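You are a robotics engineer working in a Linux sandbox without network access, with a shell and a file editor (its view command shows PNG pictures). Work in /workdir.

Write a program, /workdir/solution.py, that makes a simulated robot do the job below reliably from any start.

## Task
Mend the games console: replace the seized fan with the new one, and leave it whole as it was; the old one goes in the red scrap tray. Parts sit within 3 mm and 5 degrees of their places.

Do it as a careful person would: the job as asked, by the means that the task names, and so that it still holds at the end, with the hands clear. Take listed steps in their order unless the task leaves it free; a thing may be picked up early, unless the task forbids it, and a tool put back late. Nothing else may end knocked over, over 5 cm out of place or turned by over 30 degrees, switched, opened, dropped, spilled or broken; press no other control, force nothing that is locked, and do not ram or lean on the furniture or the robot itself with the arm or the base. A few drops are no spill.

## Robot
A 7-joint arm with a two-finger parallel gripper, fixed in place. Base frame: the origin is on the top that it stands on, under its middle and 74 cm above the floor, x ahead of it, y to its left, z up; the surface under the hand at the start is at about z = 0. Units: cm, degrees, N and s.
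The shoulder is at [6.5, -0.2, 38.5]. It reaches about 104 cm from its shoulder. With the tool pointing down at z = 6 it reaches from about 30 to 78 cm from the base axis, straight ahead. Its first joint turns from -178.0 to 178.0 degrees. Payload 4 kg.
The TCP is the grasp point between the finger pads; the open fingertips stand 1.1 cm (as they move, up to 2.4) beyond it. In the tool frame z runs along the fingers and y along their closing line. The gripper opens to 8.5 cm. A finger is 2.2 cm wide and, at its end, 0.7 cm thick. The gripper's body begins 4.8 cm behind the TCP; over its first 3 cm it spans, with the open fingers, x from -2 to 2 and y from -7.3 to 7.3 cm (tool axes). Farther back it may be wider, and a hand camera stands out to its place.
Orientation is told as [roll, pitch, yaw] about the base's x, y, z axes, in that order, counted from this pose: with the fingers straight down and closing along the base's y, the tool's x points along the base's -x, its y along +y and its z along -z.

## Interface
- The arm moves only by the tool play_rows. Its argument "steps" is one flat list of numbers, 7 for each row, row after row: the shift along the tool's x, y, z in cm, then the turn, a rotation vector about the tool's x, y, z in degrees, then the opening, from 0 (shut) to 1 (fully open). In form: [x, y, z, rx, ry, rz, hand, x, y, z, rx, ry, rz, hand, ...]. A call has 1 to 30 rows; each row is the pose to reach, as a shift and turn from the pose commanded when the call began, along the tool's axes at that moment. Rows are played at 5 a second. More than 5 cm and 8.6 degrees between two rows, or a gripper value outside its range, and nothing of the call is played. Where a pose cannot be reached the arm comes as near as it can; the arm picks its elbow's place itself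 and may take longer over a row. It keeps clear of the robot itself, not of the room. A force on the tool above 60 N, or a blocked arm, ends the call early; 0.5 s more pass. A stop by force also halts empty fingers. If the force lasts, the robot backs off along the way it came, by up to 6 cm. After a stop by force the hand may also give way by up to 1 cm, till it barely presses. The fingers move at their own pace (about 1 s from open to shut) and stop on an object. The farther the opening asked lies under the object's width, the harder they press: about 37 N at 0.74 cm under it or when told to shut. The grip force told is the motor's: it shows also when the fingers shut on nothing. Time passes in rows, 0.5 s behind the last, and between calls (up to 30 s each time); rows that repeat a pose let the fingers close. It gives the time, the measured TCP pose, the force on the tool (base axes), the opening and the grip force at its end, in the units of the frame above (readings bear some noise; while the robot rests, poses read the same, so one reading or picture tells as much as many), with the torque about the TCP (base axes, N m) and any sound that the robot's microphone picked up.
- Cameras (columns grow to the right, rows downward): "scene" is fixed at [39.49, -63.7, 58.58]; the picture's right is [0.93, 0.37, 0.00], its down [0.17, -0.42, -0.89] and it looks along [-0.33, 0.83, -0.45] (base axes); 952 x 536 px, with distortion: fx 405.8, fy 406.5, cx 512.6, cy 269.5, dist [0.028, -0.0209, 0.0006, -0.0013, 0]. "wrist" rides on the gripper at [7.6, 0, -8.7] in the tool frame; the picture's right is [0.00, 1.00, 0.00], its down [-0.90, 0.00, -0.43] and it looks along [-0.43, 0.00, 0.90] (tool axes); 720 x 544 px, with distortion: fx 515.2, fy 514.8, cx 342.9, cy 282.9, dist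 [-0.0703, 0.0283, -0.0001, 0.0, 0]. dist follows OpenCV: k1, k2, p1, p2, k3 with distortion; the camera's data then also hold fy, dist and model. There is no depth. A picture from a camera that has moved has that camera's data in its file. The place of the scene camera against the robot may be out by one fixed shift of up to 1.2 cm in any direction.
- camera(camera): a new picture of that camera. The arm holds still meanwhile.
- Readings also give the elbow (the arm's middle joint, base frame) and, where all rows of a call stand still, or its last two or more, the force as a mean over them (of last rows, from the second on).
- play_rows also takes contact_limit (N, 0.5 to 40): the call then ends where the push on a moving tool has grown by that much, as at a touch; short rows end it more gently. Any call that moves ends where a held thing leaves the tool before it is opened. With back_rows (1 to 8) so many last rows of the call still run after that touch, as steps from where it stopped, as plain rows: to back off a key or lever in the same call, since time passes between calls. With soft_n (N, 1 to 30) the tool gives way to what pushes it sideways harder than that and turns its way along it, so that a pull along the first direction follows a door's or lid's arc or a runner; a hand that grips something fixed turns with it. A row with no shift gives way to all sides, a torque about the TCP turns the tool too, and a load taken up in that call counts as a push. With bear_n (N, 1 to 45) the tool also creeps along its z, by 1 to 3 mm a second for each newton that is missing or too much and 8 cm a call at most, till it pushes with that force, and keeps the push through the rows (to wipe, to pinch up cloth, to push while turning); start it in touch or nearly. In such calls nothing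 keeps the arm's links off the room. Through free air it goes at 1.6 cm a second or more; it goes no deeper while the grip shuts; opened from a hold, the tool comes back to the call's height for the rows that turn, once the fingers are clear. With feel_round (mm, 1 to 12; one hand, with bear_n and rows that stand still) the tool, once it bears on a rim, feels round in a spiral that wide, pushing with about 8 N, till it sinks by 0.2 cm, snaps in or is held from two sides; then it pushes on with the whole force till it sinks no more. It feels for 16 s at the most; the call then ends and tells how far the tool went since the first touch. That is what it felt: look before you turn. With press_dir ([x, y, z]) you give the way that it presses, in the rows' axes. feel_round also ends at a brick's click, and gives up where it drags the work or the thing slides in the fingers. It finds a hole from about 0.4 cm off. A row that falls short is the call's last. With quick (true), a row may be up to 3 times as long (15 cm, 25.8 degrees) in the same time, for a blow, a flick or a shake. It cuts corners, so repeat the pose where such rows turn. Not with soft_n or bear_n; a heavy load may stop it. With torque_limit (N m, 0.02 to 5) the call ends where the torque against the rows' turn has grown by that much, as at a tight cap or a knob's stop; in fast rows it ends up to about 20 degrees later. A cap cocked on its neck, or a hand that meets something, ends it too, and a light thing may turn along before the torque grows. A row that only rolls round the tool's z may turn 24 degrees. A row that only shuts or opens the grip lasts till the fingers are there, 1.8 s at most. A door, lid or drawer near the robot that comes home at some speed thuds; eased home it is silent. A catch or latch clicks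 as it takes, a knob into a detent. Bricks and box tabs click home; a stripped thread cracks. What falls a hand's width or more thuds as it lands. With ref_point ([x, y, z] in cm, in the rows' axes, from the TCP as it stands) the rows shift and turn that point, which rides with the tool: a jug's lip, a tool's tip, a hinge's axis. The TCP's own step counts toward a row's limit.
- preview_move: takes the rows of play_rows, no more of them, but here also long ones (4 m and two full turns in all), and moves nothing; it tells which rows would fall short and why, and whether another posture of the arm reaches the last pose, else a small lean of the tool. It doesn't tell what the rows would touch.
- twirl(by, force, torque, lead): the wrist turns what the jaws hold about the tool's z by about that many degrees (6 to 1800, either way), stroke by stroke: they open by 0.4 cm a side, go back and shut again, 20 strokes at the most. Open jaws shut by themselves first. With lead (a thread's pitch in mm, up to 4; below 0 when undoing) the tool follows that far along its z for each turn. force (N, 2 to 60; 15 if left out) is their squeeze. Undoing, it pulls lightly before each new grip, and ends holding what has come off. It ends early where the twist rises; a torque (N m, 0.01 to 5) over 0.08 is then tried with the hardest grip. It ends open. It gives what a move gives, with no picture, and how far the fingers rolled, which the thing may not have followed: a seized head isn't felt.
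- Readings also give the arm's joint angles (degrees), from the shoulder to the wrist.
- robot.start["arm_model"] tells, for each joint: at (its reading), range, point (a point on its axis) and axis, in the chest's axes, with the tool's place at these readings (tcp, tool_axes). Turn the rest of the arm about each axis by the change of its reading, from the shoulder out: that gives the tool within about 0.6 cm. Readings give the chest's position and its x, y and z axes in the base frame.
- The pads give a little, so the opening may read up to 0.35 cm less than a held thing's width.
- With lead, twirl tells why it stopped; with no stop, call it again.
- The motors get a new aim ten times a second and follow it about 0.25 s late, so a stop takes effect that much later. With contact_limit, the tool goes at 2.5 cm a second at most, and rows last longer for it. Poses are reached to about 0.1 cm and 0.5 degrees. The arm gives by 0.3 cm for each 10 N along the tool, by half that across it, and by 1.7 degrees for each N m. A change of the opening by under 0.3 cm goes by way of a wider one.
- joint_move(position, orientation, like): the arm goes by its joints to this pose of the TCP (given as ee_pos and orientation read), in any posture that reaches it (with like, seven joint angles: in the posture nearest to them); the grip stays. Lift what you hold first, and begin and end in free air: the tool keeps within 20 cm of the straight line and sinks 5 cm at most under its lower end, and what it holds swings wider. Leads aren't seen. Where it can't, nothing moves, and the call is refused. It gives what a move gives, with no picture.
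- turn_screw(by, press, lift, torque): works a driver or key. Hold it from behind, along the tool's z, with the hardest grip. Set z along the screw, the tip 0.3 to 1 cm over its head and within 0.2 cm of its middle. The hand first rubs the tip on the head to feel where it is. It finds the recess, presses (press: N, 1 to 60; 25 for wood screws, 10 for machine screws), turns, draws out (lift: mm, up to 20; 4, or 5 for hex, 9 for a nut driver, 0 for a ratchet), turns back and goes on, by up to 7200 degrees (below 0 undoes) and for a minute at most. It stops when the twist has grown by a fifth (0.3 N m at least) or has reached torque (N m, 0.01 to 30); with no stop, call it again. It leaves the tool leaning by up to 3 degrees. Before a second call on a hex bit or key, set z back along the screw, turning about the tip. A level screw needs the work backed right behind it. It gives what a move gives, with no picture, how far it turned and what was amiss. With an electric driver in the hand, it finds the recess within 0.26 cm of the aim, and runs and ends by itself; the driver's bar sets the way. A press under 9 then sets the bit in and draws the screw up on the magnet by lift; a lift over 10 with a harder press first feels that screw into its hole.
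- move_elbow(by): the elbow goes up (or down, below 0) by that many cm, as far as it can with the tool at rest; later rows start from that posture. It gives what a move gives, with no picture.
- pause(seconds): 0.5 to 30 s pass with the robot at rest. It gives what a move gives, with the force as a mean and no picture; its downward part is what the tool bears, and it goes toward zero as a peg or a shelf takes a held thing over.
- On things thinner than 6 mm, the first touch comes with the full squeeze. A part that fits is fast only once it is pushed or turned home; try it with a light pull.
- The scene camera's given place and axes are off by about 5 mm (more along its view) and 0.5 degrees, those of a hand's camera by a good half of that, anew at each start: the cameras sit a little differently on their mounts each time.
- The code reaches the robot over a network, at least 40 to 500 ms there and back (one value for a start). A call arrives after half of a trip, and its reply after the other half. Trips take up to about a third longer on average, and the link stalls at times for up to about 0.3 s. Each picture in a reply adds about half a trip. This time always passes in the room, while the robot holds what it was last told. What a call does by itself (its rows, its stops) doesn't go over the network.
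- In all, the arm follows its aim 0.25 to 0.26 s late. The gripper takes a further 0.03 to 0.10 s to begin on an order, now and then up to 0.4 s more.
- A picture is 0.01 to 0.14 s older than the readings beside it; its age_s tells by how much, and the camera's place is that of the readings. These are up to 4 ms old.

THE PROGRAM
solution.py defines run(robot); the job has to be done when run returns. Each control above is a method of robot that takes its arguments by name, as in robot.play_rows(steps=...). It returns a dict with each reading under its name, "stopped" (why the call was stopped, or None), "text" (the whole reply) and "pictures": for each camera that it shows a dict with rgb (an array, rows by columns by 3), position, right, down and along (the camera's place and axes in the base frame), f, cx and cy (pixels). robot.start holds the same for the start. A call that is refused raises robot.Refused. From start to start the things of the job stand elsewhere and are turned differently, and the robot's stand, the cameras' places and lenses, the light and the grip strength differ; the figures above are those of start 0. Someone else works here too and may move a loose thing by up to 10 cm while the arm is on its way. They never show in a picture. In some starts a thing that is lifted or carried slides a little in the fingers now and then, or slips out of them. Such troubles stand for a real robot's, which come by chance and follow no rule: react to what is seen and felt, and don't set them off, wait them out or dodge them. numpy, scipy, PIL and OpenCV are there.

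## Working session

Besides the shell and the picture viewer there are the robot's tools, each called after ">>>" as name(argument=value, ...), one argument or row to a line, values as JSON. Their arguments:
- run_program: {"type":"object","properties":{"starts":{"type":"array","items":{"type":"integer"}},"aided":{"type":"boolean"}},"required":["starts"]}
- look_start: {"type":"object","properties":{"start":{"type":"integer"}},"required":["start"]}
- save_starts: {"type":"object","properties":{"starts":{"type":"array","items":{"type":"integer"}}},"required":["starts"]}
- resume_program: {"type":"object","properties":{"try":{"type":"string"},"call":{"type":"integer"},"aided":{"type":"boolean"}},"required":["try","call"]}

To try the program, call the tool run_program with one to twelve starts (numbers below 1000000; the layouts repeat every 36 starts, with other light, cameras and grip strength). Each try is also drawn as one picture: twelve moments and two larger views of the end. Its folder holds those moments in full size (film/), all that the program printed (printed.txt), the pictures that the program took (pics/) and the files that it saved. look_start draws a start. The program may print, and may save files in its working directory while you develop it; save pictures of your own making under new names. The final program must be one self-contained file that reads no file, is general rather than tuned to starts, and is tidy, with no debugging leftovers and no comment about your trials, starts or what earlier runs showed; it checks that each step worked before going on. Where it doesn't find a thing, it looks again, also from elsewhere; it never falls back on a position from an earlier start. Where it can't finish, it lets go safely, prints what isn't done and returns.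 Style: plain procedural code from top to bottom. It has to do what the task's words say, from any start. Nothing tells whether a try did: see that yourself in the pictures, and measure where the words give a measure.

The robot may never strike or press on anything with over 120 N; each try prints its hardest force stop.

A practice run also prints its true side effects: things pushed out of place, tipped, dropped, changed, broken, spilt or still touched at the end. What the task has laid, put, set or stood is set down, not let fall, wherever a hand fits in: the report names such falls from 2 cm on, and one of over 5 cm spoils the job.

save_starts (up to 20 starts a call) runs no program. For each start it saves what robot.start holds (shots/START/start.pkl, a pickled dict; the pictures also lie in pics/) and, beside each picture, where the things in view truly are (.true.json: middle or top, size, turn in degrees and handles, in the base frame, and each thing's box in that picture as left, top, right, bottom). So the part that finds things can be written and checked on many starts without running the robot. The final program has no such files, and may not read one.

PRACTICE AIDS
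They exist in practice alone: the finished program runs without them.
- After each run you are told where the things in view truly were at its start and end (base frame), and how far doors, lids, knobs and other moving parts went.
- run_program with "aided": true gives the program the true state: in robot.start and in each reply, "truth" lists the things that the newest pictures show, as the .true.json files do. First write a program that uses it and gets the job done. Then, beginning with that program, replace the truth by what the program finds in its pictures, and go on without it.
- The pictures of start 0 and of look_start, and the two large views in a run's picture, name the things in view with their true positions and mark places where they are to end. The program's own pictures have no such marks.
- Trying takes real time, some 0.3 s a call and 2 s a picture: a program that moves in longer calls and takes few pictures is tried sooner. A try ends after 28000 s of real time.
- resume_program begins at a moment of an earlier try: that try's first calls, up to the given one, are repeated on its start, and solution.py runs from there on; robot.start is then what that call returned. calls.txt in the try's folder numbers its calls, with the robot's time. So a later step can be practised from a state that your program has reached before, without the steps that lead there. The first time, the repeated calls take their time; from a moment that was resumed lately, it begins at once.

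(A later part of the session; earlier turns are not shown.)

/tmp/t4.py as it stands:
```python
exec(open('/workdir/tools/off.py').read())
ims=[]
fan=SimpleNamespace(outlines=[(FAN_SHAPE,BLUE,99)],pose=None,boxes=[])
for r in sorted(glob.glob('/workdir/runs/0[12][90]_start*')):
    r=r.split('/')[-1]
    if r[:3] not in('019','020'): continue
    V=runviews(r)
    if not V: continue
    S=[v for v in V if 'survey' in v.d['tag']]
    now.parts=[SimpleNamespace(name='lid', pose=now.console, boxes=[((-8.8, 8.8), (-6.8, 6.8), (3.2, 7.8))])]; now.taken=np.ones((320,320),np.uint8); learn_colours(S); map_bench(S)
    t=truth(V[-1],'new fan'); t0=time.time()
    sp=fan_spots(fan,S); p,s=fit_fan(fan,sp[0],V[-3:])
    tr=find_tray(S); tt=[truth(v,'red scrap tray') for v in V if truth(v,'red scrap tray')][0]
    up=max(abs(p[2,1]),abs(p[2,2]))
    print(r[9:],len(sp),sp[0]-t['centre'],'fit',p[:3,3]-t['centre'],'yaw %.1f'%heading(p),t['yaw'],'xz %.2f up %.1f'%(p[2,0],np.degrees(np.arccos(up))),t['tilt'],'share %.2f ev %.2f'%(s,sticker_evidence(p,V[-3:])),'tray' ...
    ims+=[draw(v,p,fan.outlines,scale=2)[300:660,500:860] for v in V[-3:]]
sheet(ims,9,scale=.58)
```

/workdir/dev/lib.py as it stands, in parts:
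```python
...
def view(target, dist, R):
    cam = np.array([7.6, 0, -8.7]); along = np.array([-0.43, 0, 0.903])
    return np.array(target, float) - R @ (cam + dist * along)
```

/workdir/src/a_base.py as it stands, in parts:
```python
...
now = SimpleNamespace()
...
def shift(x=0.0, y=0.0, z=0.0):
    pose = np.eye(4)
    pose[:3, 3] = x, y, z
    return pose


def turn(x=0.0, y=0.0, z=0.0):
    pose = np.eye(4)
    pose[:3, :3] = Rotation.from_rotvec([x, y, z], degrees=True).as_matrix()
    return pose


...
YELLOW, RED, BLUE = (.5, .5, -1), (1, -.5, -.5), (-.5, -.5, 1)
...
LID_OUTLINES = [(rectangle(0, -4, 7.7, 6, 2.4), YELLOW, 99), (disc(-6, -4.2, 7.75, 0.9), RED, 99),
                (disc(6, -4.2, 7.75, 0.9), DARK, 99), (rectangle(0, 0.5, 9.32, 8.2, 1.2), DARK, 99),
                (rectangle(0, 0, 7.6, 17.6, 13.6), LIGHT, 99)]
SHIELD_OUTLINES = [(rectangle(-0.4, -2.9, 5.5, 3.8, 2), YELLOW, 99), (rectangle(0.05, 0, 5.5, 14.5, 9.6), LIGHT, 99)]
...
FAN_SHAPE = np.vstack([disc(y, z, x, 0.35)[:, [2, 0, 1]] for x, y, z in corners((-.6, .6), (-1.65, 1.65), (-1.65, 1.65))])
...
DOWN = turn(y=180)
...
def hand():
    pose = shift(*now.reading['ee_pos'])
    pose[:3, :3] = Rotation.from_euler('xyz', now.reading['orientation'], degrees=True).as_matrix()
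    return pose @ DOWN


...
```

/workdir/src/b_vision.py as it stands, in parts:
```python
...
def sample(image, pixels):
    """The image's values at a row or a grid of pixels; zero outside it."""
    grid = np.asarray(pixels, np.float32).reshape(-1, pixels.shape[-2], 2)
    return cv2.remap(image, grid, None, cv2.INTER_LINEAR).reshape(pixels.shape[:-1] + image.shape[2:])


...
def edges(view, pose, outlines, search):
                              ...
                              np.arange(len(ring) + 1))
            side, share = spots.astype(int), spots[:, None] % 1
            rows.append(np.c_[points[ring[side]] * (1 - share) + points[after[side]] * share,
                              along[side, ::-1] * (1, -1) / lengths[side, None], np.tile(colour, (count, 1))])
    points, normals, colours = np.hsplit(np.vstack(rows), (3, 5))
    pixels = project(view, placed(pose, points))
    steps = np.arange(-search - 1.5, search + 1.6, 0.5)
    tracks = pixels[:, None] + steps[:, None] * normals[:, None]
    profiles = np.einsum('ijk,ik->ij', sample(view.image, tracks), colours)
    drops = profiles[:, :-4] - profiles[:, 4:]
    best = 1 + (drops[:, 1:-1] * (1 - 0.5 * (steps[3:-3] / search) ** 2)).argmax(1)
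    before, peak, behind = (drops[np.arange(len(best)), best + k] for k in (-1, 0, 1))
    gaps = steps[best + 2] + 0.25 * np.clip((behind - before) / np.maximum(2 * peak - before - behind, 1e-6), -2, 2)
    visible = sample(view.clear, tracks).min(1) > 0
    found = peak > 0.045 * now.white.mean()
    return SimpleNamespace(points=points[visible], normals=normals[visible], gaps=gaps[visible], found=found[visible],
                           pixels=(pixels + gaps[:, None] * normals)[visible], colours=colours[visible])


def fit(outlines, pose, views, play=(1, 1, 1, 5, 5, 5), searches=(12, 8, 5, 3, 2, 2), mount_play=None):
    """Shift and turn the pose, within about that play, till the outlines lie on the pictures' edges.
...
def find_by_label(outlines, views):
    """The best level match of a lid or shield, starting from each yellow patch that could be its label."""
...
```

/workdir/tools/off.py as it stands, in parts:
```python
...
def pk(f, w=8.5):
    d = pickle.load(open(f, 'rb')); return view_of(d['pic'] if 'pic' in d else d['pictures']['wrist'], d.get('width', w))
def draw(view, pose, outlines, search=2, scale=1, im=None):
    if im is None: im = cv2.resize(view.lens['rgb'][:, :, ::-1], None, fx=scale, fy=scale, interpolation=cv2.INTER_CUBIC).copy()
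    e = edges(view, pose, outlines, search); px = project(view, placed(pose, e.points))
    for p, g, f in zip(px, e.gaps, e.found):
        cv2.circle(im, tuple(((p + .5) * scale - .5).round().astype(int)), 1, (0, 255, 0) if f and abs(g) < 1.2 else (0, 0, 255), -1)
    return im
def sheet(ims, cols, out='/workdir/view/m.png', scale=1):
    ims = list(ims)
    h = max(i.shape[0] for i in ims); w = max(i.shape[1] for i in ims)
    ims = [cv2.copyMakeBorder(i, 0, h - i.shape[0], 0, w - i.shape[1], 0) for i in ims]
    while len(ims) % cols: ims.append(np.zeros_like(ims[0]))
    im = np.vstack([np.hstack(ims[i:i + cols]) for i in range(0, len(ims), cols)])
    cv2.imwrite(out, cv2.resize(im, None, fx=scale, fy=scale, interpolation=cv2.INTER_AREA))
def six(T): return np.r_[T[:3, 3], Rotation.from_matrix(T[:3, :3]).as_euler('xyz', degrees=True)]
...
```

View /workdir/view/m.png

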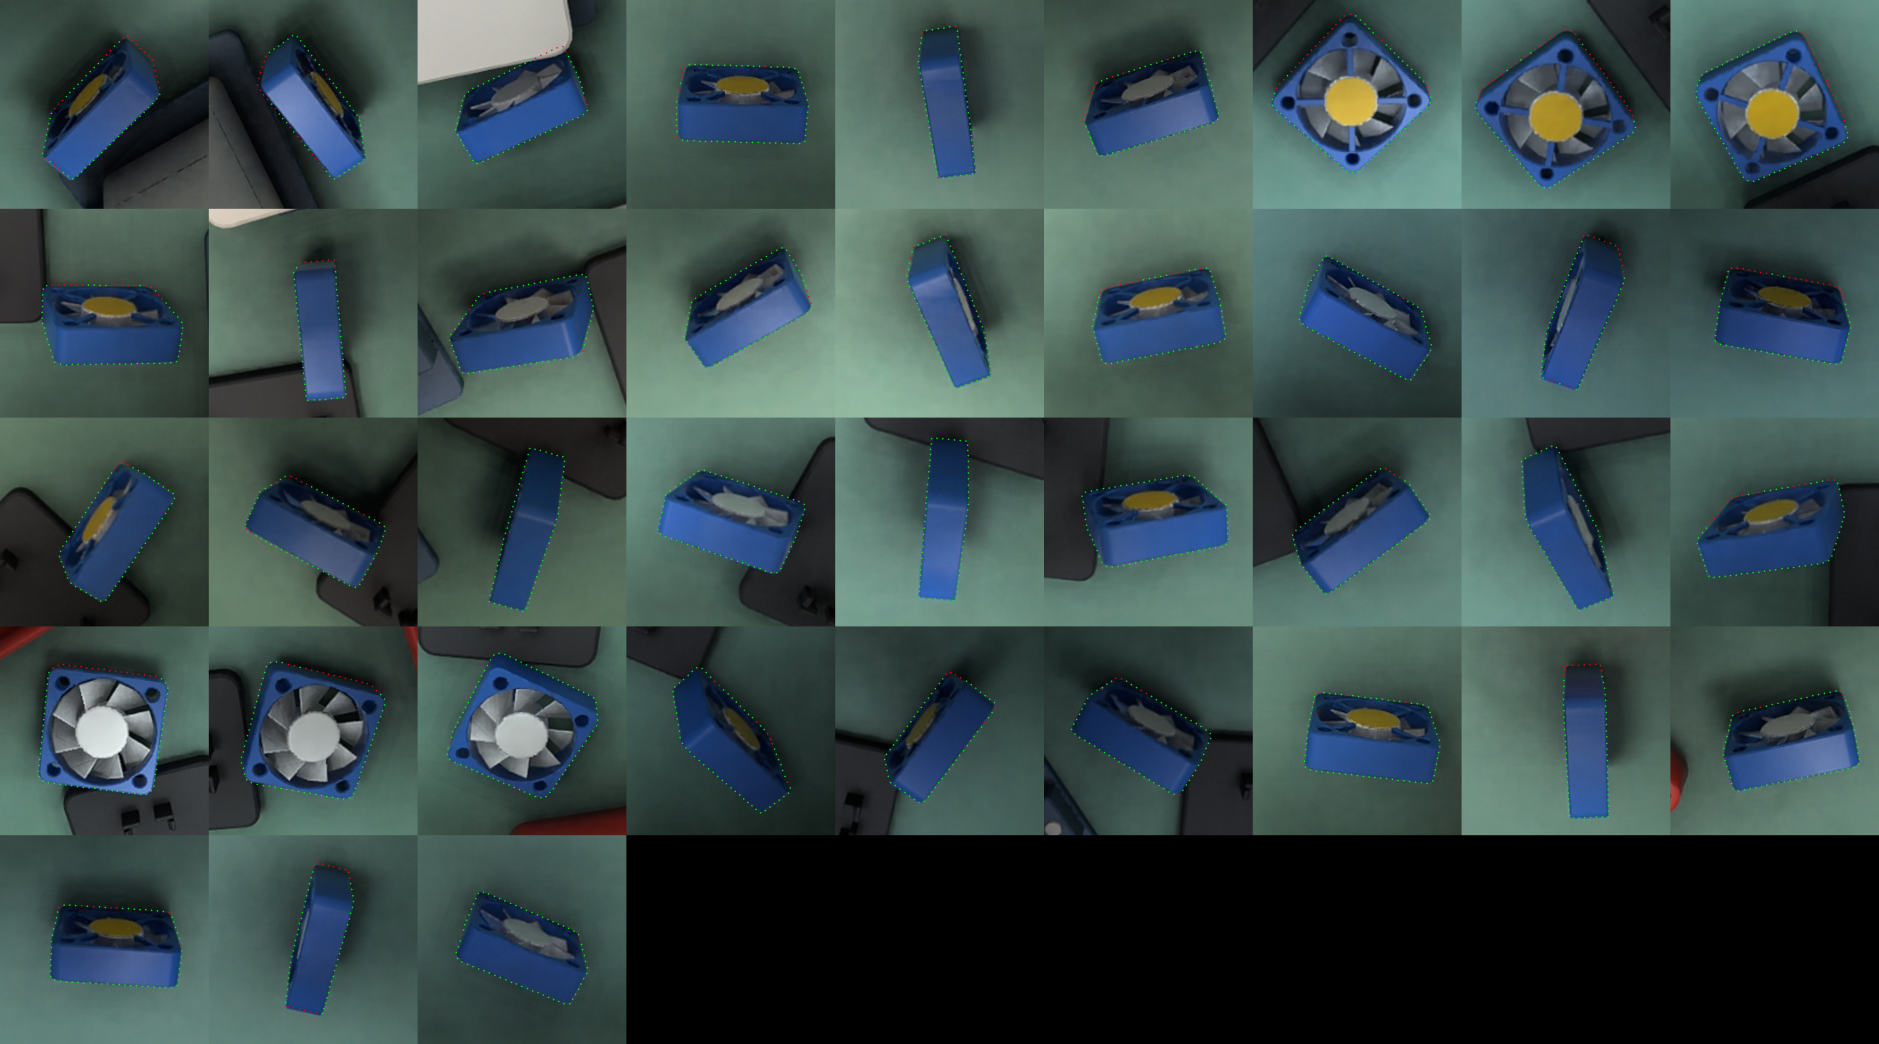

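```bash
cd /workdir; python - <<'E'
s=open('src/b_vision.py').read()
s=s.replace("""    profiles = np.einsum('ijk,ik->ij', sample(view.image, tracks), colours)
""","""    strips = sample(view.image, tracks)
    profiles = np.einsum('ijk,ik->ij', strips, colours)
""").replace("found = peak > 0.045 * now.white.mean()","found = peak > 2.5 + 0.05 * strips.mean((1, 2))")
open('src/b_vision.py','w').write(s)
E
python /tmp/t4.py | cut -c1-130; cat > /tmp/t5.py <<'E'
exec(open('/workdir/tools/off.py').read())
R='/workdir/runs/'
V=[pk(R+f'004_start1/a{i}.pkl') for i in (4,5,6,8)]+[pk(R+f'006_start1/c{i}.pkl') for i in range(6)]
C,sh=fit(LID_OUTLINES,shift(27.3,68)@turn(z=-90),V,(1,1,.03,.03,.03,5),mount_play=(.4,.4,.4,.5,.5,.5)); print(six(C))
now.white=np.float32([185,205,205])
ims=[]
S=[pk(R+f'007_start1/c{i}.pkl') for i in range(6)]
p,s=fit(SHIELD_OUTLINES,C,S); print('all',six(inv(C)@p),s)
for v in S+[pk(R+f'008_start1/d{i}.pkl',w) for i,w in ((2,.2),(3,.2),(6,8.5))]:
    t=time.time(); p,s=find_by_label(SHIELD_OUTLINES,[v])
    if p is None: print('none'); continue
    q,s2=fit(SHIELD_OUTLINES,p,[v]); print(six(inv(C)@p),round(s,2),six(inv(C)@q),round(s2,2),round(time.time()-t,2)); ims.append(draw(v,q,SHIELD_OUTLINES))
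for n in ('b2','b3'):
    v=pk(R+f'007_start1/{n}.pkl',3.4); p,s=fit(LID_OUTLINES,v.hand@inv(shift(0,.5,10.2)@DOWN),[v],(.5,.5,.5,3,5,3),(24,16,10,6,4,3,2,2)); print(n,six(inv(C)@p),six(inv(v.hand)@p),s); ims.append(draw(v,p,LID_OUTLINES))
FO=[(FAN_SHAPE,BLUE,99)]
for n in ('i1','i2','i3'):
    v=pk(R+f'010_start1/{n}.pkl',4); p,s=fit(FO,v.hand@inv(shift(0,0,2.7)@DOWN),[v],(.5,.1,.5,1,5,1),(24,16,10,6,4,3,2,2)); print(n,six(inv(C)@p),six(inv(v.hand)@p@DOWN),s); ims.append(draw(v,p,FO))
sheet(ims[-9:],3,scale=.85)
E
python /tmp/t5.py
```

```text
0 1 [ 0.44 -0.64  0.  ] fit [-0.07 -0.04  0.02] yaw 14.6 14.0 xz 0.00 up 0.9 0 share 0.77 ev 0.15 tray [-0.07  0.01] 0.7s
19 1 [ 0.13 -0.3   0.  ] fit [-0.03  0.01  0.04] yaw 119.1 119.0 xz 0.00 up 0.3 0 share 0.90 ev 0.20 tray [-0.02 -0.03] 0.7s
11 1 [0.41 0.25 1.4 ] fit [-0.06 -0.    0.04] yaw 36.3 -43.0 xz 0.99 up 84.1 90 share 0.70 ev 1.77 tray [0.06 0.06] 0.7s
12 1 [ 0.01  0.03 -0.4 ] fit [ 0.04 -0.05 -0.09] yaw 169.6 169.0 xz 0.00 up 11.8 12 share 0.87 ev 0.19 tray [0.03 0.02] 0.7s
13 1 [-0.05 -0.14  0.  ] fit [-0.08  0.03 -0.03] yaw 95.2 95.0 xz 0.01 up 0.5 0 share 0.89 ev 0.19 tray [-0.07 -0.  ] 0.7s
14 1 [ 0.12 -0.04 -0.  ] fit [ 0.   -0.04 -0.04] yaw -27.0 -27.0 xz 0.01 up 0.5 0 share 0.84 ev 0.19 tray [ 0.05 -0.05] 0.7s
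18 1 [ 0.28 -0.01 -0.4 ] fit [ 0.03 -0.05  0.07] yaw -179.5 -180.0 xz 0.05 up 13.4 14 share 0.95 ev 0.11 tray [ 0.03 -0.06] 0.7s
2 1 [-0.03 -0.08 -0.4 ] fit [-0.05 -0.05 -0.  ] yaw -113.0 -113.0 xz 0.01 up 14.1 14 share 0.99 ev 0.20 tray [-0.01 -0.14] 0.7s
28 1 [-0.09  0.69 -0.4 ] fit [ 0.03 -0.01  0.02] yaw -160.6 -161.0 xz 0.00 up 12.6 13 share 0.89 ev 0.18 tray [0.11 0.02] 0.7s
32 1 [-0.66  0.04  1.  ] fit [-0.07 -0.05  0.  ] yaw 156.6 165.0 xz -0.98 up 78.3 99 share 0.90 ev 0.57 tray [-0.04 -0.01] 0.7s
7 1 [ 0.12  0.05 -0.4 ] fit [-0.08 -0.03 -0.  ] yaw 122.9 123.0 xz -0.00 up 13.2 14 share 0.92 ev 0.14 tray [-0.03  0.04] 0.7s
8 1 [ 0.39 -0.24  0.  ] fit [ 0.   -0.02 -0.01] yaw 150.6 151.0 xz 0.00 up 0.8 0 share 0.94 ev 0.20 tray [ 0.04 -0.09] 0.7s
9 1 [ 0.16 -0.47  0.  ] fit [ 0.05 -0.11 -0.05] yaw -28.0 -28.0 xz 0.00 up 0.4 0 share 0.89 ev 0.20 tray [ 0.03 -0.06] 0.7s
[ 27.37  68.01   0.02   0.     0.   -89.98]
all [ 0.02 -0.   -0.03 -0.01 -0.01 -0.  ] 0.9538492971436902
[-0.06  0.02  0.04  0.32  0.48  0.  ] 0.96 [-0.06  0.02  0.04  0.33  0.48  0.  ] 0.96 0.23
[-0.04 -0.04  0.06 -0.01  0.37 -0.01] 0.96 [-0.04 -0.04  0.06 -0.01  0.37 -0.01] 0.96 0.23
[ 0.03 -0.06  0.02 -0.33  0.03 -0.06] 0.96 [ 0.03 -0.06  0.02 -0.33  0.03 -0.06] 0.96 0.23
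[ 0.08 -0.04  0.03 -0.11 -0.3  -0.06] 0.95 [ 0.08 -0.04  0.03 -0.11 -0.3  -0.06] 0.95 0.22
[ 0.07 -0.04 -0.   -0.26 -0.2   0.01] 0.8 [ 0.07 -0.04 -0.   -0.27 -0.2   0.01] 0.8 0.23
[0.   0.06 0.02 0.37 0.11 0.02] 0.96 [-0.    0.06  0.02  0.39  0.12  0.02] 0.96 0.22
[-0.05 -0.05  0.04 -0.08  0.37  0.19] 0.94 [-0.05 -0.05  0.04 -0.08  0.37  0.19] 0.94 0.23
[-0.08 -0.05  4.29  0.07  0.42  0.25] 0.92 [-0.08 -0.05  4.29  0.07  0.43  0.25] 0.92 0.24
[ 17.74 -19.34  -4.5    0.26   0.51   0.27] 0.96 [ 17.74 -19.33  -4.5    0.28   0.53   0.27] 0.96 0.22
b2 [ 0.   -0.01  0.02  0.1   0.31  0.05] [  -0.03   -0.48   10.24 -179.78   -0.21  179.97] 0.9329402040125254
b3 [-0.03  0.31  6.11  0.28  0.43 -0.03] [  -0.02   -0.48   10.24 -179.78   -0.3   179.94] 0.9329402040125254
i1 [ 24.66  -1.29   8.01   0.1   -0.47 -95.92] [-0.07 -0.01  2.75 -0.06 -0.57 -0.08] 0.9491525423728814
i2 [ 6.33 -0.08  5.66 -0.1  -0.39  0.08] [-0.05 -0.01  2.71  0.2  -0.56 -0.01] 0.9322033898305084
i3 [ 6.56 -0.29  2.88  0.07  2.17  0.1 ] [-0.35 -0.23  3.13  0.06  2.06 -0.06] 0.7575757575757576
```

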